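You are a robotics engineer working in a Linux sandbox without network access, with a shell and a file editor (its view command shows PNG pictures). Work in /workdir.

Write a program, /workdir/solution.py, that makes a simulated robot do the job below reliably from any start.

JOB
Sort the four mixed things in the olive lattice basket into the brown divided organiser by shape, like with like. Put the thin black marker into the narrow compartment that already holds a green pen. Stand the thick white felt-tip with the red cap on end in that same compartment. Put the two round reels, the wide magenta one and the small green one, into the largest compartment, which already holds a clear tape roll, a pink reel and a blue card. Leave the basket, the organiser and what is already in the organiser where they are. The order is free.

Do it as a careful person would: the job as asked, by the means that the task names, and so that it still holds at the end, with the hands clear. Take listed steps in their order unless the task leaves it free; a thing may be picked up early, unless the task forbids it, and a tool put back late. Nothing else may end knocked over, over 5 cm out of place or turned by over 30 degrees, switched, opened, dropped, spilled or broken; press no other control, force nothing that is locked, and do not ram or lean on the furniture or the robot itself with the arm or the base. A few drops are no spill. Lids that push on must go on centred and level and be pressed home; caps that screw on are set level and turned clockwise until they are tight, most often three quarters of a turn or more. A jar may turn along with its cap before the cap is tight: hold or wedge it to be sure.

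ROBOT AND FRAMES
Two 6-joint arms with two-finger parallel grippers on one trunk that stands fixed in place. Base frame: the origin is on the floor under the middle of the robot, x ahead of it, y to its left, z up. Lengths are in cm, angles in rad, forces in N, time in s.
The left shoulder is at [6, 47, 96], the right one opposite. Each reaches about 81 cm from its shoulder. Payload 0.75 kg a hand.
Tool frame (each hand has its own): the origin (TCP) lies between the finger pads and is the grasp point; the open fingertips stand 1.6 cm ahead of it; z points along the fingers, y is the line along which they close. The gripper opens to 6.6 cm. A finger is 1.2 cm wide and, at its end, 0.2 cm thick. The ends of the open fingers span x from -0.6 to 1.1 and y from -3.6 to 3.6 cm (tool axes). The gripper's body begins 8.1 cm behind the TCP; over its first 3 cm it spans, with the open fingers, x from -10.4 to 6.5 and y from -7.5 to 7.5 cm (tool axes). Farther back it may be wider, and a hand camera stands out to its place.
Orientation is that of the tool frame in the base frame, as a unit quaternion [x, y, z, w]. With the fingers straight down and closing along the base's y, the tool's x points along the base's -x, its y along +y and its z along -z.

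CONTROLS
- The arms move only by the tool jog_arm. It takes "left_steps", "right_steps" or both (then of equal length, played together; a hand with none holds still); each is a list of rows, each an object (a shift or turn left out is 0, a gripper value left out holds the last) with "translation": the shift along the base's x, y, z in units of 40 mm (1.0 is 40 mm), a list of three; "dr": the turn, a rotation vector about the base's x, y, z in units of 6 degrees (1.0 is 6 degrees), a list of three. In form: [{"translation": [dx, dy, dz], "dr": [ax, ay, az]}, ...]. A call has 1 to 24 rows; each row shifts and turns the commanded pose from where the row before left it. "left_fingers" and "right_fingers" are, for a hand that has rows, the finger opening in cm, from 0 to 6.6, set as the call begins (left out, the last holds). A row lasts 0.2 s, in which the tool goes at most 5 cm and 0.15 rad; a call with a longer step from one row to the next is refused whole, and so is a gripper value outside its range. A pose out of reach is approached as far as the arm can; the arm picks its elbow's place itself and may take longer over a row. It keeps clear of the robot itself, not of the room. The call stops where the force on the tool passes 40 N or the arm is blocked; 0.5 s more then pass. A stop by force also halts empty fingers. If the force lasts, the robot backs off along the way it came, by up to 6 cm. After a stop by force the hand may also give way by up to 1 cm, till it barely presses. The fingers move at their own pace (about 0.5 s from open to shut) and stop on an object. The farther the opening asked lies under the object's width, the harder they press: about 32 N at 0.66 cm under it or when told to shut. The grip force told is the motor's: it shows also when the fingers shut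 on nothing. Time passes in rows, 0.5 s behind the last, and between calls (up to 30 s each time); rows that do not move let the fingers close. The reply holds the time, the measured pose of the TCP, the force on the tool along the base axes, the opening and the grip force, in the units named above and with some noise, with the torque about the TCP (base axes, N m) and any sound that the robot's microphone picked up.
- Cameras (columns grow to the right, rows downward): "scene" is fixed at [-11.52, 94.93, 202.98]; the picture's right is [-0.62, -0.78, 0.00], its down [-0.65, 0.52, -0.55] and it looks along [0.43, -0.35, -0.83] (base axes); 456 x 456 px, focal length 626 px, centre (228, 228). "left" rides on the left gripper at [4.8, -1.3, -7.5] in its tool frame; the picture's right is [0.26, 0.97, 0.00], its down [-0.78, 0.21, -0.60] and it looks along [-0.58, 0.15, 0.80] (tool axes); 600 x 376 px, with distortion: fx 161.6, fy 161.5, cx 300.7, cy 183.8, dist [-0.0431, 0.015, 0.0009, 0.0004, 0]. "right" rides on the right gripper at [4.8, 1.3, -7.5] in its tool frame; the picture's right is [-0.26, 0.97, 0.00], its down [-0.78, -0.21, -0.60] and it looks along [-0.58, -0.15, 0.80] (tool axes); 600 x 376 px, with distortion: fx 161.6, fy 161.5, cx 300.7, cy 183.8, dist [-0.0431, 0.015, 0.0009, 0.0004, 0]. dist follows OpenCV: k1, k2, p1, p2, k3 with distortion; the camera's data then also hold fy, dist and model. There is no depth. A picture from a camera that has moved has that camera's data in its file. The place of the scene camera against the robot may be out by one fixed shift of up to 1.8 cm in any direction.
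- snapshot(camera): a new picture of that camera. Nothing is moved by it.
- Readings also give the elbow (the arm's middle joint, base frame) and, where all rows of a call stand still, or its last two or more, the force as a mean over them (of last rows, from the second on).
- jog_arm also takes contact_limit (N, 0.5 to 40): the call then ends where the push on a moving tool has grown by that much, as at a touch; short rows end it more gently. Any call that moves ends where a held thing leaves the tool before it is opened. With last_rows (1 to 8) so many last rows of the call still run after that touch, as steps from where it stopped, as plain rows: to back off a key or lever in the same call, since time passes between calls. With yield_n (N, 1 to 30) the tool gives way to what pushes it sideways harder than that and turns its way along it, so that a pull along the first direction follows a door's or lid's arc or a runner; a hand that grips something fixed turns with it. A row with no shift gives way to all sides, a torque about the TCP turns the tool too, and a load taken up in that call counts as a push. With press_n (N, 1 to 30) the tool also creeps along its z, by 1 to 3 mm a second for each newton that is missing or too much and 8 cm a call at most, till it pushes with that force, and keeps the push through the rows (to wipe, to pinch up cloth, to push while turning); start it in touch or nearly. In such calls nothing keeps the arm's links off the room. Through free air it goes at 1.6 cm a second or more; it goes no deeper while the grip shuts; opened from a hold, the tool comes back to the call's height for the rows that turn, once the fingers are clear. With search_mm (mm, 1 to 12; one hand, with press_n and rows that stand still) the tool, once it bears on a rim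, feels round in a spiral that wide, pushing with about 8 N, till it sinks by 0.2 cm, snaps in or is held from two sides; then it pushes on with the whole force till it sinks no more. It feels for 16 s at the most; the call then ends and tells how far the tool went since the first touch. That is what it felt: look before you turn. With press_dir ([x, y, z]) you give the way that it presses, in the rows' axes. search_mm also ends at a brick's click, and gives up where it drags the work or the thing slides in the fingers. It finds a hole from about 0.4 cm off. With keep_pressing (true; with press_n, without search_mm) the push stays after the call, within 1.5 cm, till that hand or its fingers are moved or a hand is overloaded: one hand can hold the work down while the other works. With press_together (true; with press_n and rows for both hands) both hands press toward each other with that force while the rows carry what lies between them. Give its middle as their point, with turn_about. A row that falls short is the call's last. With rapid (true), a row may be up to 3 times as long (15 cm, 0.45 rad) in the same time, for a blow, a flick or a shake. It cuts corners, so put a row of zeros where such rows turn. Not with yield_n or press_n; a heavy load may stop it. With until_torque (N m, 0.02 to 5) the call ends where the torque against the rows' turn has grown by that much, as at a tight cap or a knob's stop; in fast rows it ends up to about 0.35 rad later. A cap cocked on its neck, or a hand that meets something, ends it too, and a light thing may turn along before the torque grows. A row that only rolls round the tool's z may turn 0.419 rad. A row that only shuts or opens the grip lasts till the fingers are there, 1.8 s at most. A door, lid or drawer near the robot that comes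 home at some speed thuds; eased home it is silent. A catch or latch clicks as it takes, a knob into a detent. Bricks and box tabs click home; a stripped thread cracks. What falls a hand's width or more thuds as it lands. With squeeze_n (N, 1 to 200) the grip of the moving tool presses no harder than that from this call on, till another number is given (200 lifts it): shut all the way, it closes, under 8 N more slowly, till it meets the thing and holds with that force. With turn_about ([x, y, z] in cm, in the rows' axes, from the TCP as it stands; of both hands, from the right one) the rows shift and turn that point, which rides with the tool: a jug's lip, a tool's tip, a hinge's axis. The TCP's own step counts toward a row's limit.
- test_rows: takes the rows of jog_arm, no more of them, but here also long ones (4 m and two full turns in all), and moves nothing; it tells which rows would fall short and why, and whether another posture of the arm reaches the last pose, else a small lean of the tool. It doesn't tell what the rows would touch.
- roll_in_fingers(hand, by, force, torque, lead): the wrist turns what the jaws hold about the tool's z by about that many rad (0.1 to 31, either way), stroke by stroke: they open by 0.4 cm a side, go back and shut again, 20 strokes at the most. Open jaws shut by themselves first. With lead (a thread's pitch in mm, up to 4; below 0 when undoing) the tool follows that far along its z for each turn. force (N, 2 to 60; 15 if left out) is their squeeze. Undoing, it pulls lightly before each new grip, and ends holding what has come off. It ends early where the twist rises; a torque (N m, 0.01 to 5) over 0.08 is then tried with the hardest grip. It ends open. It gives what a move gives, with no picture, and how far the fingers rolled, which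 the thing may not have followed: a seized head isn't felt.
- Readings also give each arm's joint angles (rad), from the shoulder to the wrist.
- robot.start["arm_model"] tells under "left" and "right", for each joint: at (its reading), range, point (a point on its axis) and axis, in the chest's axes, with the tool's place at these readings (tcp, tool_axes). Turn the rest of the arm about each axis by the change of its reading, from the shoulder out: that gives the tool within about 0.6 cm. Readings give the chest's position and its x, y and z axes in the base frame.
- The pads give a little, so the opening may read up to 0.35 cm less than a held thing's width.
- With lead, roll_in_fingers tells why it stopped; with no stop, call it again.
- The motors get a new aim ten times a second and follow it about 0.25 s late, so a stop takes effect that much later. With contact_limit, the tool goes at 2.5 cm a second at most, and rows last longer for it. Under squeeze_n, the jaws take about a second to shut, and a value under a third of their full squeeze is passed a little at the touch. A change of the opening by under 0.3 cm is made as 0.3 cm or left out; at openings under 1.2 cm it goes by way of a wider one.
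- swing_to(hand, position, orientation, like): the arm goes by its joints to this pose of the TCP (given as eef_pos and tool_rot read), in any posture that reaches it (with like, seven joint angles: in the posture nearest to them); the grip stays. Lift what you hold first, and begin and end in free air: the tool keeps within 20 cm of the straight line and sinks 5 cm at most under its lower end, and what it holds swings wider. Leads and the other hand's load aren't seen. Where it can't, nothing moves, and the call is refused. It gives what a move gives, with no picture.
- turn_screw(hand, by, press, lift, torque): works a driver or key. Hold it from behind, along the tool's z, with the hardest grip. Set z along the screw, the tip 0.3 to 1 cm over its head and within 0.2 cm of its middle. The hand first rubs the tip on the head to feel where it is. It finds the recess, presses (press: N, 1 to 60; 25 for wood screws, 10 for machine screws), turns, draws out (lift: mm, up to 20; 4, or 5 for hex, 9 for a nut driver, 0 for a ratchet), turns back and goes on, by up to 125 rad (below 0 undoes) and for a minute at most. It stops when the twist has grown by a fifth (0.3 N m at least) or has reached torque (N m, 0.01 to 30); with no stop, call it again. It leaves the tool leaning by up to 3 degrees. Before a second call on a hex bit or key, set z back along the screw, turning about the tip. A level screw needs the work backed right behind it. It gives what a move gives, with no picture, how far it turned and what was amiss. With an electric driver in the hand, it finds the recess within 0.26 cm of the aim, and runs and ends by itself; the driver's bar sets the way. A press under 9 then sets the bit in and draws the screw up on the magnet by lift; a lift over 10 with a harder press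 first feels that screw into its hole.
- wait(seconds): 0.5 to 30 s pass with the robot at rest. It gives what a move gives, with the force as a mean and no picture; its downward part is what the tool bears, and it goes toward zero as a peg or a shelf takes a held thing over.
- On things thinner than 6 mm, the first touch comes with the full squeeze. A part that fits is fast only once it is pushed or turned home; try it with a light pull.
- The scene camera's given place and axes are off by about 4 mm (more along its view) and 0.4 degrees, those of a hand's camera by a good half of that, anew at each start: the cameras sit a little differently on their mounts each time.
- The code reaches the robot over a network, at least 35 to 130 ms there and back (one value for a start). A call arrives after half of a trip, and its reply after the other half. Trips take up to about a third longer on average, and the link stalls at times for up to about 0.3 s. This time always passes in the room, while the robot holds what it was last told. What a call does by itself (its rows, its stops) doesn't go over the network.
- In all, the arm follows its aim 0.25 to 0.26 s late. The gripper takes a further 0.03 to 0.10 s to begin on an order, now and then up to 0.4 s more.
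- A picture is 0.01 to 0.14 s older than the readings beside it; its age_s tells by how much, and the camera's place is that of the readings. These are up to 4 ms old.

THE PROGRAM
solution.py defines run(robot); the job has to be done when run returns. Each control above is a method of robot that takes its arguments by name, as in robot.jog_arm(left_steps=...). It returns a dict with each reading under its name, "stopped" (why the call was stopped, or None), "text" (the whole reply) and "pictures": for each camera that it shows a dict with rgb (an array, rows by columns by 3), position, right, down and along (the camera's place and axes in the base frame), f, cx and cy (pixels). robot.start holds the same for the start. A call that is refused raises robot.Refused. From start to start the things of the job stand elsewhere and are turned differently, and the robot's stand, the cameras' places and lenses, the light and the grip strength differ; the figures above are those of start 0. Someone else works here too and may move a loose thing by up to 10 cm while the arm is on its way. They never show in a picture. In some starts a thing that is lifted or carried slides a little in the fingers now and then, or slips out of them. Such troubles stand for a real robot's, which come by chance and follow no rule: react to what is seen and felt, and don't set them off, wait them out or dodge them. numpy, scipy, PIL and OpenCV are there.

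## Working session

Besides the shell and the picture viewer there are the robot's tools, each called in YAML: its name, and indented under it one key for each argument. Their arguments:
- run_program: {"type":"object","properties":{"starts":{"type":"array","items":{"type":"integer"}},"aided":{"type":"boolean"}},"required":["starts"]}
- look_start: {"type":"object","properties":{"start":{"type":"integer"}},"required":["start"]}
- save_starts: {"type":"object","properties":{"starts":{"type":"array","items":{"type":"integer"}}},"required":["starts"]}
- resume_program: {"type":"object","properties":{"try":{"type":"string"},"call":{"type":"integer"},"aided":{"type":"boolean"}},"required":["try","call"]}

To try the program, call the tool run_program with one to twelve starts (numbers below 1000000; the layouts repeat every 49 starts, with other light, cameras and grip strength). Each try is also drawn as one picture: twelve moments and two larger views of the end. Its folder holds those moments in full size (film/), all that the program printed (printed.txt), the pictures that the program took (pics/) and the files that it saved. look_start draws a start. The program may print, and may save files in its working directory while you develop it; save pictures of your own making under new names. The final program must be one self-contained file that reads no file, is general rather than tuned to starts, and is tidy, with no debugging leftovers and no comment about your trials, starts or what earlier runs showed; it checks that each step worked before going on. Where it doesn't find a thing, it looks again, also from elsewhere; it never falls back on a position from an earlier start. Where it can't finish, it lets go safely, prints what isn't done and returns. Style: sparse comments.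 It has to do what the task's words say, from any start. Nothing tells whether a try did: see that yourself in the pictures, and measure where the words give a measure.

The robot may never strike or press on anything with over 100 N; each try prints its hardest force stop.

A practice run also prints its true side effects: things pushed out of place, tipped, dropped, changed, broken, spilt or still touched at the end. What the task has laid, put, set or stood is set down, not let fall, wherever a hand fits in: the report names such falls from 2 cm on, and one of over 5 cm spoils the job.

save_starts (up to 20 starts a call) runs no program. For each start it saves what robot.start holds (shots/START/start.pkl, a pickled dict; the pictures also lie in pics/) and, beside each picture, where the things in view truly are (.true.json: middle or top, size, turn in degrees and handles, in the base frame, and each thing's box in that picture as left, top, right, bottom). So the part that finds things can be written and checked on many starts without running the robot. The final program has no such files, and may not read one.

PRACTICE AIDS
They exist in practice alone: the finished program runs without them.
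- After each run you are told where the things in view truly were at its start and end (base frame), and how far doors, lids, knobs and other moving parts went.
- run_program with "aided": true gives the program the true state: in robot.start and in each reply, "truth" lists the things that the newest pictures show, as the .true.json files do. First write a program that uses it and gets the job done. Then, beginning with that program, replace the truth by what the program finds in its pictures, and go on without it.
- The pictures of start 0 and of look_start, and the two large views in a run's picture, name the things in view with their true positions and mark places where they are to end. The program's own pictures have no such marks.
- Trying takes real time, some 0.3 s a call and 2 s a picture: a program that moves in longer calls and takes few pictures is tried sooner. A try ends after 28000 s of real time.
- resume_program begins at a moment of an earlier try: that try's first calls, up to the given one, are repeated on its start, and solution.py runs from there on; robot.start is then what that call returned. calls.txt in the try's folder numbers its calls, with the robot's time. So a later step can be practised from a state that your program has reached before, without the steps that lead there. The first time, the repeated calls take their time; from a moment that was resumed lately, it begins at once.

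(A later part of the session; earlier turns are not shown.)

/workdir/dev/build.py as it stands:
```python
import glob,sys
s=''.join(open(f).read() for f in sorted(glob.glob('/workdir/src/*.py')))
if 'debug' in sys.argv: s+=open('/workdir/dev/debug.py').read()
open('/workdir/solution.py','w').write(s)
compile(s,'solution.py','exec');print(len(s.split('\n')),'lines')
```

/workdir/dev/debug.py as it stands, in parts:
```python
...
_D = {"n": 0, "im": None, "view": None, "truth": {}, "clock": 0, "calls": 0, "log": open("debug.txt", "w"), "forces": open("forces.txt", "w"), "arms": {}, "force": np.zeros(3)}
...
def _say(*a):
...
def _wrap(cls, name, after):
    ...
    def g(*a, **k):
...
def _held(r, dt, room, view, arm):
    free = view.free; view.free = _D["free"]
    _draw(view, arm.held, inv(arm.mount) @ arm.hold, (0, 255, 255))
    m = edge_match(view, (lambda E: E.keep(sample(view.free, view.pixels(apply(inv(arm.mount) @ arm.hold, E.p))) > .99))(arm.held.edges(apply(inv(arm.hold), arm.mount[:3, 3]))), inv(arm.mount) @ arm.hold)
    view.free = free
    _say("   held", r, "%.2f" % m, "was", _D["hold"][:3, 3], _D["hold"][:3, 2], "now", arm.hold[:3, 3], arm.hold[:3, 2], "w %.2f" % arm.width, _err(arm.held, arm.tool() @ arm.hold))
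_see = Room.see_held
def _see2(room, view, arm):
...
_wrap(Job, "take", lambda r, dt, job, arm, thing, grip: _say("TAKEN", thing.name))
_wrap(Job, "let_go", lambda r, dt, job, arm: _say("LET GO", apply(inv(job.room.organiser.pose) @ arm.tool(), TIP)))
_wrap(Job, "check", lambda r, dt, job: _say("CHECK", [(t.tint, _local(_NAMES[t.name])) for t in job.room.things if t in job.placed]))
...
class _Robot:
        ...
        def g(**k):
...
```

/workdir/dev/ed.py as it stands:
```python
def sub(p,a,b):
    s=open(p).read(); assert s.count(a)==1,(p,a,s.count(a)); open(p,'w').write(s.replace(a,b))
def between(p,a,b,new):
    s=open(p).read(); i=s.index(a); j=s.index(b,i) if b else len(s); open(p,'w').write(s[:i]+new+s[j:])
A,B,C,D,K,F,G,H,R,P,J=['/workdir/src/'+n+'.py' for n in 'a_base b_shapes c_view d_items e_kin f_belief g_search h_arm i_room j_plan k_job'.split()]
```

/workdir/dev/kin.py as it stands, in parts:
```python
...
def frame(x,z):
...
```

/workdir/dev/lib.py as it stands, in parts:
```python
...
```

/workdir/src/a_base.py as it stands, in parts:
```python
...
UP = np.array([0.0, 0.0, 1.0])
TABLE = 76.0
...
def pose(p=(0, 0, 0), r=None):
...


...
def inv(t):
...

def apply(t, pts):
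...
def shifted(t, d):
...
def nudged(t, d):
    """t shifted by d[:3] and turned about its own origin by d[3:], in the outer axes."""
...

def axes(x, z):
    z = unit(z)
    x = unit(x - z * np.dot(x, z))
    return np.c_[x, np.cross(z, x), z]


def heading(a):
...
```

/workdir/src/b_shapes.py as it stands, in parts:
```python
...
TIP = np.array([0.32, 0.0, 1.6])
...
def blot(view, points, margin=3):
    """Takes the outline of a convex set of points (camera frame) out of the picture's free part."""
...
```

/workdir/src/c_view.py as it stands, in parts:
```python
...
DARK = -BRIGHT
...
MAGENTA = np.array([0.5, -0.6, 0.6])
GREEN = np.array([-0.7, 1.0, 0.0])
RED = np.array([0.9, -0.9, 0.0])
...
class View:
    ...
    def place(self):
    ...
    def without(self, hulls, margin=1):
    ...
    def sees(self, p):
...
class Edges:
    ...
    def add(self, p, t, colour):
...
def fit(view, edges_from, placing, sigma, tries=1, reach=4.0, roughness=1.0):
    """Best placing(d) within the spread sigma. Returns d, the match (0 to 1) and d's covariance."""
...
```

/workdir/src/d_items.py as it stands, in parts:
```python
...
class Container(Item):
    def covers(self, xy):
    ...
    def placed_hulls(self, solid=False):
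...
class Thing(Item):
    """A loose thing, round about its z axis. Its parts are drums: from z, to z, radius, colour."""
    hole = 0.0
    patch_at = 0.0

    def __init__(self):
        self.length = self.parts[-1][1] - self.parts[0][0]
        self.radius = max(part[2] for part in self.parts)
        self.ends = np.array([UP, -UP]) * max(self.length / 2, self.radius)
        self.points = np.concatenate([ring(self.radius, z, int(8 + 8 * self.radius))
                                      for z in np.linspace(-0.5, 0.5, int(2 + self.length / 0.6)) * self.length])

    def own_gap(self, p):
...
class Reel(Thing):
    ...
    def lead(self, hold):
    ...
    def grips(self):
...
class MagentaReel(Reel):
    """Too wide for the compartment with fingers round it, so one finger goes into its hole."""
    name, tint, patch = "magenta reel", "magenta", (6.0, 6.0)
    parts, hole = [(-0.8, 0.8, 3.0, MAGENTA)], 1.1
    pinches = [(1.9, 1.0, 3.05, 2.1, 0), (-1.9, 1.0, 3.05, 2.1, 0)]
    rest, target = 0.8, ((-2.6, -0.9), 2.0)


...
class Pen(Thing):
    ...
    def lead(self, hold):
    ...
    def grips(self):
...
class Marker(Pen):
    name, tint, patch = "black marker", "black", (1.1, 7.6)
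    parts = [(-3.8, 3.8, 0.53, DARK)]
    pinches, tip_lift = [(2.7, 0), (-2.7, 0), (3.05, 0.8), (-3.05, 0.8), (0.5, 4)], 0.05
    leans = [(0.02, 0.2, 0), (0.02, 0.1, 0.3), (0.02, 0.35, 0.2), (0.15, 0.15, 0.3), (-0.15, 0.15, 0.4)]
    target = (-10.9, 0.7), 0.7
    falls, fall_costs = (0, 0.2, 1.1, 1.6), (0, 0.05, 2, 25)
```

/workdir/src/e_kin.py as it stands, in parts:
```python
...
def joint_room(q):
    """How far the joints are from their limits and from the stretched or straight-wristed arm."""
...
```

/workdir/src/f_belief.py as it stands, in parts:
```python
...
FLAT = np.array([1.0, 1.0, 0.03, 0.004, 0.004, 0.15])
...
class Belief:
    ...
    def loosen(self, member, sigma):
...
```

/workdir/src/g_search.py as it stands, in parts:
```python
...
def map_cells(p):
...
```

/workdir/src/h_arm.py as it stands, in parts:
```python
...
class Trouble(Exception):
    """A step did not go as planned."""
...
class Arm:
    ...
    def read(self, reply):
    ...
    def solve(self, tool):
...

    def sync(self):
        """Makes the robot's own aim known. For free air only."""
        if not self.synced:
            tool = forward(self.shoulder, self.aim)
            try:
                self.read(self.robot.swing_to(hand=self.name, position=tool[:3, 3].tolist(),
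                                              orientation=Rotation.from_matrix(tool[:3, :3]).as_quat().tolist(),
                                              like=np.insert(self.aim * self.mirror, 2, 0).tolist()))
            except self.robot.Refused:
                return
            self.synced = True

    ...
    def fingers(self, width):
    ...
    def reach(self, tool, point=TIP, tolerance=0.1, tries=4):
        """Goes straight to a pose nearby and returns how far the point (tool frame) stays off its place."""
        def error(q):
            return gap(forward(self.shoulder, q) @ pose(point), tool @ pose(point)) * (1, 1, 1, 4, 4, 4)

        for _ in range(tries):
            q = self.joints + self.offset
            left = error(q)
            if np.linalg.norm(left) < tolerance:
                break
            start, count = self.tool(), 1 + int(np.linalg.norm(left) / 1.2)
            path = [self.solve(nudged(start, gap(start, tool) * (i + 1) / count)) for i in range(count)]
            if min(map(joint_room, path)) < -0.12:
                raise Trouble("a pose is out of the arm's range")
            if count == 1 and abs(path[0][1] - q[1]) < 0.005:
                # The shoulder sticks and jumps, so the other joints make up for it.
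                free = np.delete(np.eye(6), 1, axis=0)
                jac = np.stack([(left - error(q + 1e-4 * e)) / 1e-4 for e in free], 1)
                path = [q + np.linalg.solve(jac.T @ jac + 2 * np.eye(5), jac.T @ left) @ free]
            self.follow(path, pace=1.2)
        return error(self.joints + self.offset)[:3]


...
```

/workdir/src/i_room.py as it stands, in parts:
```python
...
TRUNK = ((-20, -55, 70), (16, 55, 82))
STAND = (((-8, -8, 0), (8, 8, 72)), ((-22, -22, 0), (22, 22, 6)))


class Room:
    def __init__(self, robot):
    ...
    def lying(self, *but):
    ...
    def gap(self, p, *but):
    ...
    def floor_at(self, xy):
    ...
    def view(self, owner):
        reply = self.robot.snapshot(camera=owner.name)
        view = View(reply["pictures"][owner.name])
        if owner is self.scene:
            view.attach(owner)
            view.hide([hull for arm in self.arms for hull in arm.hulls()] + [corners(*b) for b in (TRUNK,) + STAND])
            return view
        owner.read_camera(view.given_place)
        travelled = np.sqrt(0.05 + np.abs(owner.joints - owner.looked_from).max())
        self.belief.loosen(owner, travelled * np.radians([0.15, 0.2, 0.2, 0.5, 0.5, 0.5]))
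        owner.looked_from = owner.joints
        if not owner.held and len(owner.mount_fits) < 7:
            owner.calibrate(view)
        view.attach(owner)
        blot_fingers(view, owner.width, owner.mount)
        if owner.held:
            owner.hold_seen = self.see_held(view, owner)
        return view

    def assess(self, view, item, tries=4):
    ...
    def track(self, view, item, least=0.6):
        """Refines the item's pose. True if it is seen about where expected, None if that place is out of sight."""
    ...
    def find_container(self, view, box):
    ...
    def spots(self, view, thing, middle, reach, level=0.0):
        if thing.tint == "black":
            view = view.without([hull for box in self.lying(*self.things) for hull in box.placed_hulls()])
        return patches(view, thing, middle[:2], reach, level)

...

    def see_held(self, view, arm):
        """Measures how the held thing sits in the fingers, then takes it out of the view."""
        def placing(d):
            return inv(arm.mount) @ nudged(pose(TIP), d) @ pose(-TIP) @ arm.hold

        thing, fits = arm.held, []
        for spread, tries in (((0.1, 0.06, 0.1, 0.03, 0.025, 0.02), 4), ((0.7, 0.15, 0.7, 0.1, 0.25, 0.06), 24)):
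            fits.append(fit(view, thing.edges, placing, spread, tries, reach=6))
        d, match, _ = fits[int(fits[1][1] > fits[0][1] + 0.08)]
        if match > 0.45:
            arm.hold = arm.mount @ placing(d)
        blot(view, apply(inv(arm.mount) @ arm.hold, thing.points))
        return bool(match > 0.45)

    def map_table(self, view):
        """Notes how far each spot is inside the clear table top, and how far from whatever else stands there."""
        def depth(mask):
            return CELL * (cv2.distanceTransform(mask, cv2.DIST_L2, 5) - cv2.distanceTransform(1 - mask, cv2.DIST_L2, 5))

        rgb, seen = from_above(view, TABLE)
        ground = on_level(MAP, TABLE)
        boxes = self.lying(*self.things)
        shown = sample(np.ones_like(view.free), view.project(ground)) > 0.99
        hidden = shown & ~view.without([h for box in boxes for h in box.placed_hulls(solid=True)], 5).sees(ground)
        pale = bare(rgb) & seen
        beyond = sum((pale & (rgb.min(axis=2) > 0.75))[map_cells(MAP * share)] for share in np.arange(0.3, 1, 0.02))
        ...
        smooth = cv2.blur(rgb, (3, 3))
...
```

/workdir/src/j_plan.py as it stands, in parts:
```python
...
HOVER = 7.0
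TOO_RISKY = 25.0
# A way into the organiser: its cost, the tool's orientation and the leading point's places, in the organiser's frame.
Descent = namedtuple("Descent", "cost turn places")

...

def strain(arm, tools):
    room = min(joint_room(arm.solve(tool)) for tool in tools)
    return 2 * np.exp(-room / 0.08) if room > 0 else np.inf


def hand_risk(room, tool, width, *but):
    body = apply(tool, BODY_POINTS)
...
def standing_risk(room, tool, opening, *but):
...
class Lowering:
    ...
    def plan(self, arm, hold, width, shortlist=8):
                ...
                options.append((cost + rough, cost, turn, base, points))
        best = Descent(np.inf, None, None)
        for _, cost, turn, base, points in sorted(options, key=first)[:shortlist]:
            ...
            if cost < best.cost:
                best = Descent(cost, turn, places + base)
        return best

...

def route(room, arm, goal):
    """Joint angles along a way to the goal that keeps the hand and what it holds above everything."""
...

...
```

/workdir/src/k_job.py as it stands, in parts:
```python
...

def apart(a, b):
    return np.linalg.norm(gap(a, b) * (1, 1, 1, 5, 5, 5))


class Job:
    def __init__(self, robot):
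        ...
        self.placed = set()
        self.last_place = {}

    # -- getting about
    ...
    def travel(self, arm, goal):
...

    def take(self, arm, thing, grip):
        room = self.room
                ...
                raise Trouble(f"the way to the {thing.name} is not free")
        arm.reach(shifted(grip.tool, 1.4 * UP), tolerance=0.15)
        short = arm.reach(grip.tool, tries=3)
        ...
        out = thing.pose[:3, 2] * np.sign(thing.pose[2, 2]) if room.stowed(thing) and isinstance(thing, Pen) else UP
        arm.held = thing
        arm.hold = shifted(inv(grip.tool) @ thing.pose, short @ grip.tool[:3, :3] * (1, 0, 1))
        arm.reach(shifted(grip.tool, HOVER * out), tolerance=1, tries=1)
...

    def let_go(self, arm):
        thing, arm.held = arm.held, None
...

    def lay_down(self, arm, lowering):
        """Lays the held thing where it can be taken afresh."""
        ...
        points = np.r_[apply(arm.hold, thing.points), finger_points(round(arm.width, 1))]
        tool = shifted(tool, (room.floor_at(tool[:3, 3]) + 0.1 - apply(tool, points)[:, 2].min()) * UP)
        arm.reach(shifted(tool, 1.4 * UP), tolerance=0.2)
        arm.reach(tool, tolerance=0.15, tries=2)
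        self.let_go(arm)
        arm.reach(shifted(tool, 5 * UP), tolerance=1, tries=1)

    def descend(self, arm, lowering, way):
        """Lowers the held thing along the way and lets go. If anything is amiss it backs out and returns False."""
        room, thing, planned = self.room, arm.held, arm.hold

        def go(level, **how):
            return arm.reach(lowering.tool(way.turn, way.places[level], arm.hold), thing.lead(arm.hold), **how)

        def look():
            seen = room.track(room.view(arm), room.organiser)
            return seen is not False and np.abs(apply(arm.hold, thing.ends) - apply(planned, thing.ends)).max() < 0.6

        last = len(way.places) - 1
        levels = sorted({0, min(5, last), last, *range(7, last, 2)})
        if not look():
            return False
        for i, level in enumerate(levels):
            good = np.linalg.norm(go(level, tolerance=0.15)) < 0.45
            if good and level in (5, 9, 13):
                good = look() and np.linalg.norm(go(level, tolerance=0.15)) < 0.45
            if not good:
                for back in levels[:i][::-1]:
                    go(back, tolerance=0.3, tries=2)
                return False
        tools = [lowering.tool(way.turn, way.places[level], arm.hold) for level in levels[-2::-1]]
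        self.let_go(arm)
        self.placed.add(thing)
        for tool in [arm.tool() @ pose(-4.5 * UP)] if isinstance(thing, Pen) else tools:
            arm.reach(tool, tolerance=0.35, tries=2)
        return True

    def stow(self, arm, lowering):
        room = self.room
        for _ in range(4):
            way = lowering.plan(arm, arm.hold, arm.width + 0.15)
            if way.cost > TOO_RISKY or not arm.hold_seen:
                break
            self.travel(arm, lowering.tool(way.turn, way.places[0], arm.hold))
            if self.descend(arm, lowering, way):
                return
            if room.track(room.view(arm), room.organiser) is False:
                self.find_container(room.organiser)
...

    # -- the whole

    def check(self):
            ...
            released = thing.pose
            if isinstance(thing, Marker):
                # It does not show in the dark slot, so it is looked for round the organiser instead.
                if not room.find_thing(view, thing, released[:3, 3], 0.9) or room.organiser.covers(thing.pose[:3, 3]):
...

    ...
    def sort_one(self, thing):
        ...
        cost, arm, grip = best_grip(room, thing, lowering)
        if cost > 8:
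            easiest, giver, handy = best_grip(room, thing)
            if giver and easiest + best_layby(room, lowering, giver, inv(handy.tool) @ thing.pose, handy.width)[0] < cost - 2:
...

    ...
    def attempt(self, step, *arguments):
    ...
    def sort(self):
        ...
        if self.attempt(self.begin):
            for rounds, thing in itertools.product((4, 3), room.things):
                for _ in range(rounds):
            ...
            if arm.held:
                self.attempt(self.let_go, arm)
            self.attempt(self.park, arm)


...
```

View /tmp/a.png

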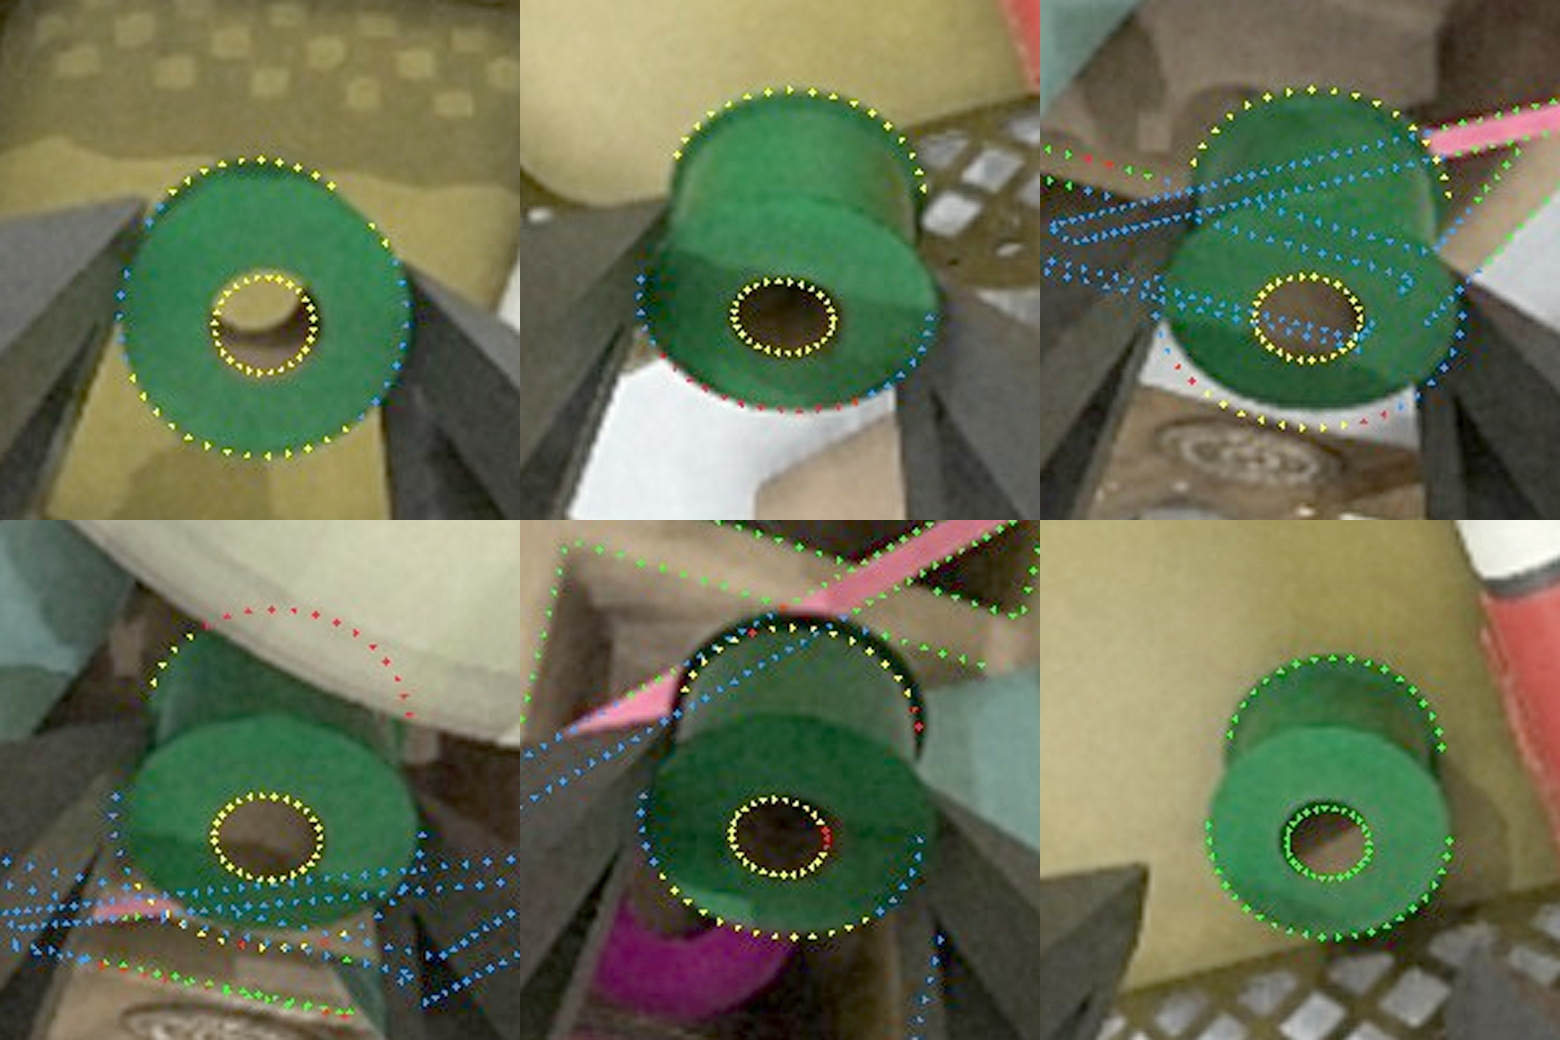

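```bash
cd /workdir && python - <<'E'
exec(open('dev/ed.py').read())
sub(C,'GREEN = np.array([-0.7, 1.0, 0.0])','GREEN = np.array([-1.0, 0.9, 0.0])')

# in-hand measurement
sub(R,'''        if owner.held:
            owner.hold_seen = self.see_held(view, owner)
        return view
''','''        if owner.held:
            self.see_held(view, owner)
        return view
''')
between(R,'    def see_held(self, view, arm):','    def map_table(','''    def see_held(self, view, arm):
        """Measures how the held thing sits in the fingers, then takes it out of the view."""
        thing = arm.held
        points = apply(arm.tool() @ arm.hold, thing.points)
        before_organiser = view.sees(points) & ~view.without(self.organiser.placed_hulls()).sees(points)
        if not (thing.dark and before_organiser.any()):
            match, hold = arm.fit_hold(view, thing, arm.hold, SNUG, 4)
            slid_match, slid = arm.fit_hold(view, thing, arm.hold, SLID, 24)
            if slid_match > max(0.8, 0.54 + 0.5 * match):
                match, hold = slid_match, slid
            if match > 0.7:
                arm.hold = hold
            arm.hold_seen = match > 0.45
        blot(view, apply(inv(arm.mount) @ arm.hold, thing.points))

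''')
sub(R,'''STAND = (((-8, -8, 0), (8, 8, 72)), ((-22, -22, 0), (22, 22, 6)))
''','''STAND = (((-8, -8, 0), (8, 8, 72)), ((-22, -22, 0), (22, 22, 6)))
SNUG = np.array([0.1, 0.06, 0.1, 0.03, 0.025, 0.02])
SLID = np.array([0.7, 0.15, 0.7, 0.1, 0.25, 0.06])
''')
sub(R,'''        if thing.tint == "black":
            view = view.without(''','''        if thing.dark:
            view = view.without(''')
sub(H,'''    def sync(self):''','''    def fit_hold(self, view, thing, hold, spread, tries):
        """The match and the pose, in the tool frame, of a thing expected at hold."""
        def placing(d):
            return inv(self.mount) @ nudged(pose(TIP), d) @ pose(-TIP) @ hold

        d, match, _ = fit(view, thing.edges, placing, spread, tries, reach=6)
        return match, self.mount @ placing(d)

    def sync(self):''')
sub(H,'''            if count == 1 and abs(path[0][1] - q[1]) < 0.005:
                # The shoulder sticks and jumps, so the other joints make up for it.
                free = np.delete(np.eye(6), 1, axis=0)
                jac = np.stack([(left - error(q + 1e-4 * e)) / 1e-4 for e in free], 1)
                path = [q + np.linalg.solve(jac.T @ jac + 2 * np.eye(5), jac.T @ left) @ free]
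''','''            # The shoulder sticks and jumps, so the other joints make up for it where they can.
            free = np.delete(np.eye(6), 1, axis=0)
            jac = np.stack([(left - error(q + 1e-4 * e)) / 1e-4 for e in free], 1)
            spared = q + np.linalg.solve(jac.T @ jac + 2 * np.eye(5), jac.T @ left) @ free
            if count == 1 and (abs(path[0][1] - q[1]) < 0.005 or np.linalg.norm(error(spared)) < 0.8 * tolerance):
                path = [spared]
''')
sub(D,'''    hole = 0.0
    patch_at = 0.0
''','''    hole = patch_at = 0.0
    dark = clings = False
''')
sub(D,'''    pinches = [(1.9, 1.0, 3.05, 2.1, 0), (-1.9, 1.0, 3.05, 2.1, 0)]
''','''    pinches, clings = [(1.9, 0.9, 3.05, 2.0, 0), (-1.9, 0.9, 3.05, 2.0, 0)], True
''')
sub(D,'''    parts = [(-3.8, 3.8, 0.53, DARK)]
''','''    parts, dark = [(-3.8, 3.8, 0.53, DARK)], True
''')

# planning
sub(P,'''def strain(arm, tools):
    room = min(joint_room(arm.solve(tool)) for tool in tools)
    return 2 * np.exp(-room / 0.08) if room > 0 else np.inf
''','''def strain(arm, tools):
    """The cost of being near a joint's limit, or so stretched that friction reads as a large force."""
    joints = np.array([arm.solve(tool) for tool in tools])
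    room = min(map(joint_room, joints))
    return 2 * np.exp(-room / 0.08) + 4 * np.exp((0.5 - joints[:, 2].min()) / 0.15) if room > 0 else np.inf
''')
sub(P,'''# A way into the organiser: its cost, the tool's orientation and the leading point's places, in the organiser's frame.
Descent = namedtuple("Descent", "cost turn places")''','''# A way into the organiser: the tool's orientation and the leading point's places there, and the hold it is meant for.
Descent = namedtuple("Descent", "cost turn places hold")''')
sub(P,'best = Descent(np.inf, None, None)','best = Descent(np.inf, None, None, hold)')
sub(P,'best = Descent(cost, turn, places + base)','best = Descent(cost, turn, places + base, hold)')
sub(P,'''def route(room, arm, goal):''','''def against_table(room, arm, tool):
    """A pose near this one from which the camera sees the held thing against the bare table."""
    def cost(t):
        eye = apply(t, arm.mount[:3, 3])
        ends = apply(t @ arm.hold, arm.held.ends)
        ground = eye + (ends - eye) * (TABLE - eye[2]) / np.minimum(ends[:, 2:] - eye[2], -0.1)
        sight = np.linspace(ends, ground, 12).reshape(-1, 3)
        dim = (room.top[map_cells(ground)].min() < 2 or room.gap(sight).min() < 2
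               or any(room.organiser.covers(p) for p in ground))
        return 4 * dim + strain(arm, [t]) + hand_risk(room, t, arm.width) + 0.02 * apart(arm.tool(), t)

    return min((shifted(tool, r * heading(a) + 2 * UP) for r in (7, 12, 18) for a in np.arange(12) * np.pi / 6), key=cost)


def route(room, arm, goal):''')
sub(J,'''def apart(a, b):
    return np.linalg.norm(gap(a, b) * (1, 1, 1, 5, 5, 5))


''','')
sub(A,'''def axes(x, z):''','''def apart(a, b):
    return np.linalg.norm(gap(a, b) * (1, 1, 1, 5, 5, 5))


def axes(x, z):''')

# job
sub(J,'''        self.last_place = {}
''','''        self.last_place, self.doubted = {}, {}
''')
between(J,'    def take(self, arm, thing, grip):','        arm.reach(shifted(grip.tool, 1.4 * UP), tolerance=0.15)','''    def confirm(self, view, item, least):
        """Makes sure that the item is still in its place. A doubt that a survey has cleared is not raised again."""
        before = item.pose
        if item in self.doubted and np.linalg.norm(gap(self.doubted[item], before)[:3]) < 0.7:
            least = 0.3
        if self.room.track(view, item, least) is False or np.linalg.norm(gap(before, item.pose)[:3]) > 1.5:
            self.doubted[item] = before
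            raise Trouble(f"the {item.name} seems to have been moved")

    def take(self, arm, thing, grip):
        room = self.room
        self.travel(arm, shifted(grip.tool, HOVER * UP))
        arm.fingers(grip.opening)
        for lift in (HOVER, 3.0):
            arm.reach(shifted(grip.tool, lift * UP), tolerance=0.4, tries=2)
            view = room.view(arm)
            self.confirm(view, thing, 0.55)
            for other in room.lying(thing, room.organiser, *self.placed, *self.doubted):
                if lift == HOVER and other.gap(thing.pose[:3, 3]) < 6:
                    self.confirm(view, other, 0.45)
            grip = min(thing.grips(), key=lambda g: apart(g.tool, grip.tool) + abs(g.opening - grip.opening))
            if standing_risk(room, grip.tool, grip.opening) > TOO_RISKY:
                raise Trouble(f"the way to the {thing.name} is not free")
''')
sub(J,'''        arm.held = thing
        arm.hold = shifted(''','''        arm.held, arm.hold_seen, self.doubted = thing, True, {}
        arm.hold = shifted(''')
between(J,'    def let_go(self, arm):','    def lay_down(','''    def let_go(self, arm, floor):
        """Opens the fingers. A reel that clings to the finger in its hole is pressed off on the floor."""
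        room, thing, tool, width = self.room, arm.held, arm.tool(), arm.width
        arm.held, thing.pose = None, tool @ arm.hold
        self.last_place[thing] = thing.pose[:3, 3]
        room.belief.loosen(thing, 0.5 * FLAT)
        arm.fingers(width + 0.15 + thing.release)
        if not thing.clings:
            return
        hanging = shifted(arm.hold, (0, np.sign(arm.hold[1, 3]) * (arm.width - width) / 2, 0))
        drop = apply(thing.pose, thing.points)[:, 2].min() - floor
        for press in (0.3, 0.5, 0.7, 0.9):
            arm.reach(shifted(tool, UP), tolerance=0.3, tries=2)
            match, seen = arm.fit_hold(room.view(arm), thing, hanging, 2 * SNUG, 4)
            if match < 0.7 or np.linalg.norm(gap(hanging, seen)[:3]) > 0.5:
                return
            arm.reach(shifted(tool, -(drop + press) * UP), tolerance=0.2, tries=2)

''')
sub(J,'''        tool = shifted(tool, (room.floor_at(tool[:3, 3]) + 0.1 - apply(tool, points)[:, 2].min()) * UP)
''','''        floor = room.floor_at(tool[:3, 3])
        tool = shifted(tool, (floor + 0.1 - apply(tool, points)[:, 2].min()) * UP)
''')
sub(J,'''        self.let_go(arm)
        arm.reach(shifted(tool, 5 * UP), tolerance=1, tries=1)
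''','''        self.let_go(arm, floor)
        arm.reach(shifted(tool, 5 * UP), tolerance=1, tries=1)
        thing.pose = None
''')
between(J,'    def descend(self, arm, lowering, way):','    # -- the whole','''    def descend(self, arm, lowering, way):
        """Lowers the held thing along the way and lets go. If anything is amiss it backs out and returns False."""
        room, thing = self.room, arm.held

        def go(level, tolerance=0.15, tries=4):
            tool = lowering.tool(way.turn, way.places[level], arm.hold)
            off = arm.reach(tool, thing.lead(arm.hold), tolerance, tries)
            landed = level >= last - 1 and -0.9 < off[2] < 0
            return np.linalg.norm(off[:2] if landed else off) < 0.45

        def look():
            seen = room.track(room.view(arm), room.organiser)
            return seen is not False and np.abs(apply(arm.hold, thing.ends) - apply(way.hold, thing.ends)).max() < 0.6

        last = len(way.places) - 1
        levels = sorted({0, min(5, last), last, *range(7, last, 2)})
        if not look():
            return False
        for i, level in enumerate(levels):
            if not go(level) or level in (5, 9, 13) and not (look() and go(level)):
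                for back in levels[:i][::-1]:
                    go(back, 0.3, 2)
                return False
        tools = [lowering.tool(way.turn, way.places[level], arm.hold) for level in levels[-2::-1]]
        self.let_go(arm, TABLE + lowering.support)
        self.placed.add(thing)
        for tool in [arm.tool() @ pose(-4.5 * UP)] if isinstance(thing, Pen) else tools:
            if tool[2, 3] > arm.tool()[2, 3] + 0.3:
                arm.reach(tool, tolerance=0.35, tries=2)
        return True

    def stow(self, arm, lowering):
        room = self.room
        for _ in range(4):
            way = lowering.plan(arm, arm.hold, arm.width + 0.15)
            if way.cost > TOO_RISKY:
                break
            top = lowering.tool(way.turn, way.places[0], arm.hold)
            if arm.held.dark:
                self.travel(arm, against_table(room, arm, top))
                room.view(arm)
            if not arm.hold_seen:
                break
            self.travel(arm, top)
            if self.descend(arm, lowering, way):
                return
            if room.track(room.view(arm), room.organiser) is False:
                self.find_container(room.organiser)
        self.lay_down(arm, lowering)

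''')
sub(J,'            if isinstance(thing, Marker):\n','            if thing.dark:\n')
sub(J,'        if cost > 8:\n','        if cost > 4.5:\n')
sub(J,'itertools.product((4, 3), room.things)','itertools.product((6, 4), room.things)')
sub(J,'self.attempt(self.let_go, arm)','self.attempt(self.let_go, arm, room.floor_at(arm.tool()[:3, 3]))')

DB='/workdir/dev/debug.py'
sub(DB,'''    _say("   held", r, "%.2f" % m,''','''    _say("   held", arm.hold_seen, "%.2f" % m, _D.pop("fits", ""),''')
sub(DB,'''_see = Room.see_held''','''_wrap(Arm, "fit_hold", lambda r, dt, arm, view, thing, hold, *a: _D.setdefault("fits", []).append("%.2f/%.2f" % (r[0], np.linalg.norm(r[1][:3, 3] - hold[:3, 3]))))
_see = Room.see_held''')
sub(DB,'''lambda r, dt, job, arm: _say("LET GO", apply(inv(job.room.organiser.pose) @ arm.tool(), TIP)))''','''lambda r, dt, job, arm, *a: _say("LET GO", apply(inv(job.room.organiser.pose) @ arm.tool(), TIP), _D.pop("fits", "")))''')
E
cat dev/t_plan.py; python dev/build.py debug
```

```text
exec(open('/workdir/dev/lib.py').read())
import time
np.set_printoptions(precision=2,suppress=True,linewidth=170)
NAMES={'magenta reel':'magenta ribbon reel','green reel':'green thread reel','white felt-tip':'marker pen','black marker':'black marker'}
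class Fake:
    class Refused(Exception): pass
    def __init__(s,st): s.start=st
    def snapshot(s,camera): return s.start
_O=Organiser();Organiser.__init__=lambda s:s.__dict__.update(_O.__dict__)
def setup(s):
    st=load(s);T=truth(s);room=Room(Fake(st));v=room.view(room.scene)
    pen=T['marker pen'];room.basket.pose=flat_pose(*pen['centre'][:2],np.radians(pen['yaw']))@pose((0,-2,0));o=org(T)
    if o: room.organiser.pose=flat_pose(*o[0],o[1])
    else: room.find_container(v,room.organiser)
    room.map_table(v)
    for t in room.things:
        x=T[NAMES[t.name]];t.pose=pose(x['centre']) if isinstance(t,Reel) else pose(x['centre'],axes(UP,heading(np.radians(x['yaw']))))
    return room,v
def describe(room,t,arm,g,L):
    hold=inv(g.tool)@t.pose;D=L.plan(arm,hold,g.width)
    pts=np.r_[apply(hold,t.points),finger_points(round(g.width+t.release,1))]
    cl=min(room.gap(apply(L.tool(D.turn,p,hold),pts),t,*([room.things[0]] if t is room.things[1] else [])).min() for p in D.places)
    end=L.tool(D.turn,D.places[-1],hold);bc=room.gap(apply(end,BODY_POINTS),t).min()
    drop=D.places[-1][2]-L.support-t.rest
    pc=room.gap(apply(g.tool,BODY_POINTS)).min()
    return D,end@hold,'%s pick %.1f lean %2.0f body %.1f | pl %.1f tilt %2.0f cl %.2f body %.1f drop %.1f'%(arm.name[0],g.cost+reach_cost(arm,g.tool)+standing_risk(room,g.tool,g.opening),np.degrees(np.arccos(-g.tool[2,2])),pc,D.cost,np.degrees(np.arccos(-end[2,2])),cl,bc,drop)
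if __name__=='__main__':
  for s in map(int,sys.argv[1:]):
    room,v=setup(s)
    for t in room.things:
        t0=time.time();L=Lowering(room,t);c,arm,g=best_grip(room,t,L)
        if c>8:
            c1,a1,g1=best_grip(room,t);h=inv(g1.tool)@t.pose
            c2,tl=best_layby(room,L,a1,h,g1.width)
            print(s,t.tint[:3],'direct %.1f relay %s %.1f+%.1f'%(c,a1.name,c1,c2),None if tl is None else ((tl@h)[:3,3],(tl@h)[:3,2]),'%.0fs'%(time.time()-t0))
            if c1+c2+2<c: t.pose=shifted(tl@h,-.25*UP);c,arm,g=best_grip(room,t,L)
        dt=time.time()-t0
        if arm is None: print(s,t.tint[:3],'NONE %.0fs'%dt);t.pose=None;continue
        D,fin,txt=describe(room,t,arm,g,L)
        print(s,t.tint[:3],txt,D.places[-1][:2],'%.0fs'%dt,flush=True)
        O=room.organiser.pose
        t.pose=[O@pose((*D.places[-1][:2],1.4)),O@pose((*D.places[-1][:2],3.2)),O@pose((-10.9,-1.75,.75),axes([1,0,0.],[-.05,-.22,1]))@pose(6.7*UP),fin][room.things.index(t)]
1962 lines
```

```bash
cd /workdir && sed -i 's/if c>8:/if c>4.5:/; s/cl %.2f body %.1f drop %.1f/cl %.2f body %.1f drop %.1f q3 %.2f %.2f/; s/,cl,bc,drop)/,cl,bc,drop,arm.solve(g.tool)[2],min(arm.solve(L.tool(D.turn,p,hold))[2] for p in D.places))/' dev/t_plan.py && (OMP_NUM_THREADS=1 OPENBLAS_NUM_THREADS=1 nohup python dev/t_plan.py $(seq 0 48) > /tmp/plan.txt 2>&1 &) ; echo started
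```

```text
started
```

run_program:
  starts: [2,7,10,1]
  aided: true

```text
start 2: the program ran to its end; ended at 84 s after 34 calls; force stops 0; side effects: none; picture: runs/015_start2/film.png
truly, at the start (base frame, cm): black marker middle [51.0, 15.0, 76.8], turned -90.0 degrees; marker pen middle [47.0, 15.0, 77.2], turned -90.0 degrees; magenta ribbon reel middle [41.7, 11.5, 77.1], turned -90.0 degrees; organiser big compartment top [47.5, -7.0, 76.6], turned 107.0 degrees; green thread reel middle [40.5, 17.0, 77.3], turned -90.0 degrees; half stick middle [38.2, -12.0, 81.5], turned 103.0 degrees; half stick middle [39.2, -11.9, 81.4], turned 103.0 degrees; half stick middle [39.3, -12.4, 81.3], turned 103.0 degrees; long stick offcut middle [41.1, -11.5, 81.7], turned 104.0 degrees; cardboard offcut middle [39.0, -16.2, 81.9], turned -167.0 degrees; stick stub middle [39.4, -12.9, 81.2], turned 103.0 degrees; half stick middle [40.3, -12.2, 81.3], turned 104.0 degrees; long stick offcut middle [41.3, -12.3, 81.5], turned 104.0 degrees; craft stick middle [36.9, -5.3, 80.6], turned 103.0 degrees; half stick middle [40.4, -13.0, 81.0], turned 104.0 degrees; craft stick middle [36.8, -5.0, 80.6], turned 103.0 degrees
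truly, at the end (base frame, cm): black marker middle [51.0, 15.0, 76.8], turned -90.0 degrees; organiser pen slot top [50.1, -16.8, 76.6], turned 107.0 degrees; marker pen middle [47.0, 15.0, 77.2], turned -90.0 degrees; magenta ribbon reel middle [35.2, 5.1, 76.8], turned 111.0 degrees; organiser big compartment top [47.5, -7.0, 76.6], turned 107.0 degrees; green thread reel middle [40.5, 17.0, 77.3], turned -90.0 degrees; craft stick middle [37.8, -4.0, 80.6], turned 103.0 degrees; craft stick middle [37.9, -4.2, 80.6], turned 103.0 degrees; craft stick middle [36.7, -4.5, 80.6], turned 103.0 degrees; craft stick middle [38.0, -4.5, 80.6], turned 103.0 degrees; craft stick middle [36.8, -4.7, 80.6], turned 103.0 degrees; craft stick middle [38.0, -4.8, 80.6], turned 104.0 degrees; craft stick middle [39.1, -4.4, 80.6], turned 104.0 degrees; craft stick middle [38.1, -5.0, 80.7], turned 104.0 degrees; craft stick middle [36.9, -5.3, 80.6], turned 103.0 degrees; craft stick middle [39.2, -4.6, 80.6], turned 104.0 degrees
Traceback (most recent call last):
  File "solution.py", line 1922, in run
    try: _run(_Robot(robot))
         ~~~~^^^^^^^^^^^^^^^
  File "solution.py", line 1800, in run
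    job.sort()
    ~~~~~~~~^^
  File "solution.py", line 1790, in sort
    if thing not in self.placed and not self.attempt(self.sort_one, thing):
                                        ~~~~~~~~~~~~^^^^^^^^^^^^^^^^^^^^^^
  File "solution.py", line 1767, in attempt
    step(*arguments)
    ~~~~^^^^^^^^^^^^
  File "solution.py", line 1946, in g
    _dump(job, name); return f(job, *a, **k)
                             ~^^^^^^^^^^^^^^
  File "solution.py", line 1735, in sort_one
    self.find(thing)
    ~~~~~~~~~^^^^^^^
  File "solution.py", line 1565, in find
    if view and room.find_thing(view, thing, place, least):
                ~~~~~~~~~~~~~~~^^^^^^^^^^^^^^^^^^^^^^^^^^^
  File "solution.py", line 1833, in g
    try: r = f(*a, **k)
             ~^^^^^^^^^
  File "solution.py", line 1191, in find_thing
    if self.choose(view, thing, flat, 0.85):
       ~~~~~~~~~~~^^^^^^^^^^^^^^^^^^^^^^^^^
  File "solution.py", line 1158, in choose
    match, adopt = self.assess(view, item, tries)
                   ~~~~~~~~~~~^^^^^^^^^^^^^^^^^^^
  File "solution.py", line 1833, in g
    try: r = f(*a, **k)
             ~^^^^^^^^^
  File "solution.py", line 1138, in assess
    return self.belief.assess(view, item, lambda p: self.gap(p, item), tries)
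           ~~~~~~~~~~~~~~~~~~^^^^^^^^^^^^^^^^^^^^^^^^^^^^^^^^^^^^^^^^^^^^^^^^
  File "solution.py", line 767, in assess
    if view.sees(apply(item.pose, edges(eye).p)).sum() < min(0.25 * len(item.edges(eye).p), 30):
       ~~~~~~~~~^^^^^^^^^^^^^^^^^^^^^^^^^^^^^^^^
  File "solution.py", line 339, in sees
    return sample(self.free, self.project(p)) > 0.99
           ~~~~~~^^^^^^^^^^^^^^^^^^^^^^^^^^^^
  File "solution.py", line 287, in sample
    out = cv2.remap(img, padded, None, cv2.INTER_LINEAR, borderValue=[border] * 4)
cv2.error: OpenCV(4.12.0) /io/opencv/modules/imgproc/src/imgwarp.cpp:1703: error: (-215:Assertion failed) !_map1.empty() in function 'remap'

start 7: the program ran to its end; ended at 380 s after 237 calls; force stops 0; side effects: none; picture: runs/015_start7/film.png
truly, at the start (base frame, cm): black marker middle [67.9, -53.7, 76.8], turned -135.0 degrees; organiser pen slot top [35.1, -82.2, 76.6], turned 69.0 degrees; marker pen middle [65.1, -50.9, 77.2], turned -135.0 degrees; magenta ribbon reel middle [58.9, -49.7, 77.1], turned -135.0 degrees; organiser big compartment top [39.2, -73.0, 76.6], turned 69.0 degrees; green thread reel middle [61.9, -44.9, 77.3], turned -135.0 degrees; craft stick middle [31.9, -65.0, 80.6], turned 65.0 degrees; craft stick middle [33.0, -65.5, 80.7], turned 65.0 degrees; craft stick middle [34.1, -65.9, 80.6], turned 65.0 degrees; narrow tape roll middle [40.4, -70.3, 80.6], turned 159.0 degrees; pink ribbon reel middle [40.4, -70.3, 80.2], turned 159.0 degrees; half stick middle [28.7, -71.1, 81.5], turned 65.0 degrees; half stick middle [29.5, -71.6, 81.4], turned 65.0 degrees; olive lattice basket middle [63.7, -49.5, 78.3], turned -135.0 degrees; long stick offcut middle [31.3, -72.5, 81.7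], turned 65.0 degrees; half stick middle [29.3, -72.1, 81.3], turned 65.0 degrees
truly, at the end (base frame, cm): black marker middle [35.8, -82.5, 80.2], turned 19.0 degrees; organiser pen slot top [35.1, -82.2, 76.6], turned 69.0 degrees; marker pen middle [38.1, -84.6, 83.3], turned -32.0 degrees; magenta ribbon reel middle [38.9, -75.8, 77.4], turned -82.0 degrees; organiser big compartment top [39.2, -73.0, 76.6], turned 69.0 degrees; green thread reel middle [38.5, -75.3, 79.2], turned -55.0 degrees; craft stick middle [31.9, -65.0, 80.6], turned 65.0 degrees; craft stick middle [33.0, -65.5, 80.7], turned 65.0 degrees; craft stick middle [34.1, -65.9, 80.6], turned 65.0 degrees; narrow tape roll middle [40.5, -70.3, 80.6], turned 159.0 degrees; pink ribbon reel middle [40.4, -70.3, 80.2], turned 159.0 degrees; half stick middle [28.7, -71.1, 81.5], turned 65.0 degrees; half stick middle [29.5, -71.6, 81.4], turned 65.0 degrees; olive lattice basket middle [63.9, -49.9, 78.3], turned -135.0 degrees; long stick offcut middle [31.3, -72.5, 81.7], turned 65.0 degrees; half stick middle [29.3, -72.1, 81.3], turned 65.0 degrees

start 10: the program ran to its end; ended at 367 s after 216 calls; force stops 0; side effects: none; picture: runs/015_start10/film.png
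truly, at the start (base frame, cm): black marker middle [39.6, 82.0, 76.8], turned -45.0 degrees; organiser pen slot top [55.8, 50.6, 76.6], turned 28.0 degrees; marker pen middle [36.8, 79.2, 77.2], turned -45.0 degrees; magenta ribbon reel middle [35.5, 73.0, 77.1], turned -45.0 degrees; organiser big compartment top [65.0, 54.9, 76.6], turned 28.0 degrees; green thread reel middle [30.8, 76.0, 77.3], turned -45.0 degrees; stick stub middle [53.3, 58.7, 81.3], turned -155.0 degrees; stick stub middle [52.9, 59.5, 81.2], turned -157.0 degrees; stick stub middle [53.8, 57.8, 81.2], turned -152.0 degrees; cardboard offcut middle [54.4, 61.6, 81.9], turned 114.0 degrees; green pen middle [57.2, 49.5, 80.3], turned -65.0 degrees; pink ribbon middle [59.7, 51.7, 82.6], its own corners [[54.2, 53.9, 82.6], [54.0, 53.4, 82.6], [65.2, 49.5, 82.6], [65.3, 50.1, 82.6]], 100% lying open; blue card sheet middle [59.3, 56.3, 80.9], its own corners [[57.5, 54.0, 76.6], [62.2, 55.9, 76.6], [61.1, 58.5, 85.2], [56.6, 56.3, 85.3]], 40% lying open; long stick offcut middle [58.6, 60.0, 81.5], turned 24.0 degrees; half stick middle [57.8, 60.8, 81.0], turned 24.0 degrees; stick stub middle [57.7, 61.8, 81.2], turned 24.0 degrees
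truly, at the end (base frame, cm): black marker middle [56.7, 49.1, 80.2], turned -42.0 degrees; organiser pen slot top [55.8, 50.6, 76.6], turned 28.0 degrees; marker pen middle [56.4, 46.7, 83.3], turned -103.0 degrees; magenta ribbon reel middle [63.9, 53.5, 77.4], turned -110.0 degrees; organiser big compartment top [64.9, 54.9, 76.6], turned 28.0 degrees; green thread reel middle [64.0, 53.7, 79.2], turned -64.0 degrees; stick stub middle [52.3, 59.3, 81.4], turned -155.0 degrees; stick stub middle [52.8, 58.4, 81.4], turned -155.0 degrees; stick stub middle [53.2, 57.5, 81.4], turned -155.0 degrees; stick stub middle [52.6, 59.4, 81.3], turned -155.0 degrees; stick stub middle [53.5, 57.6, 81.3], turned -155.0 degrees; stick stub middle [53.3, 58.7, 81.3], turned -155.0 degrees; stick stub middle [52.9, 59.5, 81.2], turned -156.0 degrees; stick stub middle [53.8, 57.8, 81.2], turned -152.0 degrees; cardboard offcut middle [54.4, 61.6, 81.9], turned 114.0 degrees; pink ribbon middle [59.6, 51.6, 82.6], its own corners [[54.1, 53.7, 82.6], [53.9, 53.2, 82.6], [65.1, 49.5, 82.6], [65.3, 50.1, 82.6]], 100% lying open

start 1: the program ran to its end; ended at 405 s after 251 calls; force stops 0; side effects: none; picture: runs/015_start1/film.png
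truly, at the start (base frame, cm): black marker middle [67.9, -60.8, 76.8], turned -135.0 degrees; organiser pen slot top [28.1, -87.3, 76.6], turned 41.0 degrees; marker pen middle [65.1, -58.0, 77.2], turned -135.0 degrees; magenta ribbon reel middle [58.9, -56.7, 77.1], turned -135.0 degrees; organiser big compartment top [36.0, -80.9, 76.6], turned 41.0 degrees; green thread reel middle [61.9, -52.0, 77.3], turned -135.0 degrees; cardboard offcut middle [24.2, -76.9, 81.9], turned 128.0 degrees; stick stub middle [23.2, -79.3, 81.2], turned -143.0 degrees; stick stub middle [23.7, -80.0, 81.3], turned -142.0 degrees; stick stub middle [24.4, -80.7, 81.2], turned -139.0 degrees; long stick offcut middle [28.6, -77.4, 81.5], turned 38.0 degrees; stick stub middle [27.3, -75.9, 81.2], turned 37.0 degrees; half stick middle [27.6, -76.9, 81.0], turned 38.0 degrees; half stick middle [27.6, -74.5, 81.5], turned 38.0 degrees; pink ribbon middle [31.6, -85.2, 82.6], its own corners [[25.8, -84.4, 82.6], [25.7, -85.0, 82.6], [37.4, -86.1, 82.6], [37.5, -85.5, 82.6]], 100% lying open; blue card sheet middle [30.2, -80.9, 80.9], its own corners [[29.0, -83.5, 76.6], [33.0, -80.6, 76.6], [31.4, -78.3, 85.2], [27.5, -81.5, 85.2]], 40% lying open
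truly, at the end (base frame, cm): black marker middle [28.7, -88.1, 79.9], turned -42.0 degrees; organiser pen slot top [28.1, -87.3, 76.6], turned 41.0 degrees; marker pen middle [29.5, -90.9, 83.3], turned -70.0 degrees; magenta ribbon reel middle [34.8, -83.2, 77.4], turned -108.0 degrees; organiser big compartment top [35.9, -80.9, 76.6], turned 41.0 degrees; green thread reel middle [35.2, -83.1, 79.2], turned -50.0 degrees; cardboard offcut middle [24.2, -76.9, 81.9], turned 127.0 degrees; stick stub middle [23.2, -79.3, 81.2], turned -143.0 degrees; stick stub middle [23.7, -80.0, 81.3], turned -142.0 degrees; stick stub middle [24.4, -80.7, 81.2], turned -139.0 degrees; long stick offcut middle [28.6, -77.4, 81.5], turned 38.0 degrees; stick stub middle [27.3, -75.9, 81.2], turned 37.0 degrees; half stick middle [27.6, -76.9, 81.0], turned 38.0 degrees; long stick offcut middle [29.2, -76.9, 81.7], turned 38.0 degrees; half stick middle [27.6, -74.5, 81.5], turned 38.0 degrees; pink ribbon middle [31.6, -85.2, 82.6], its own corners [[25.7, -84.4, 82.6], [25.7, -85.0, 82.6], [37.4, -86.1, 82.6], [37.5, -85.5, 82.6]], 100% lying open
```

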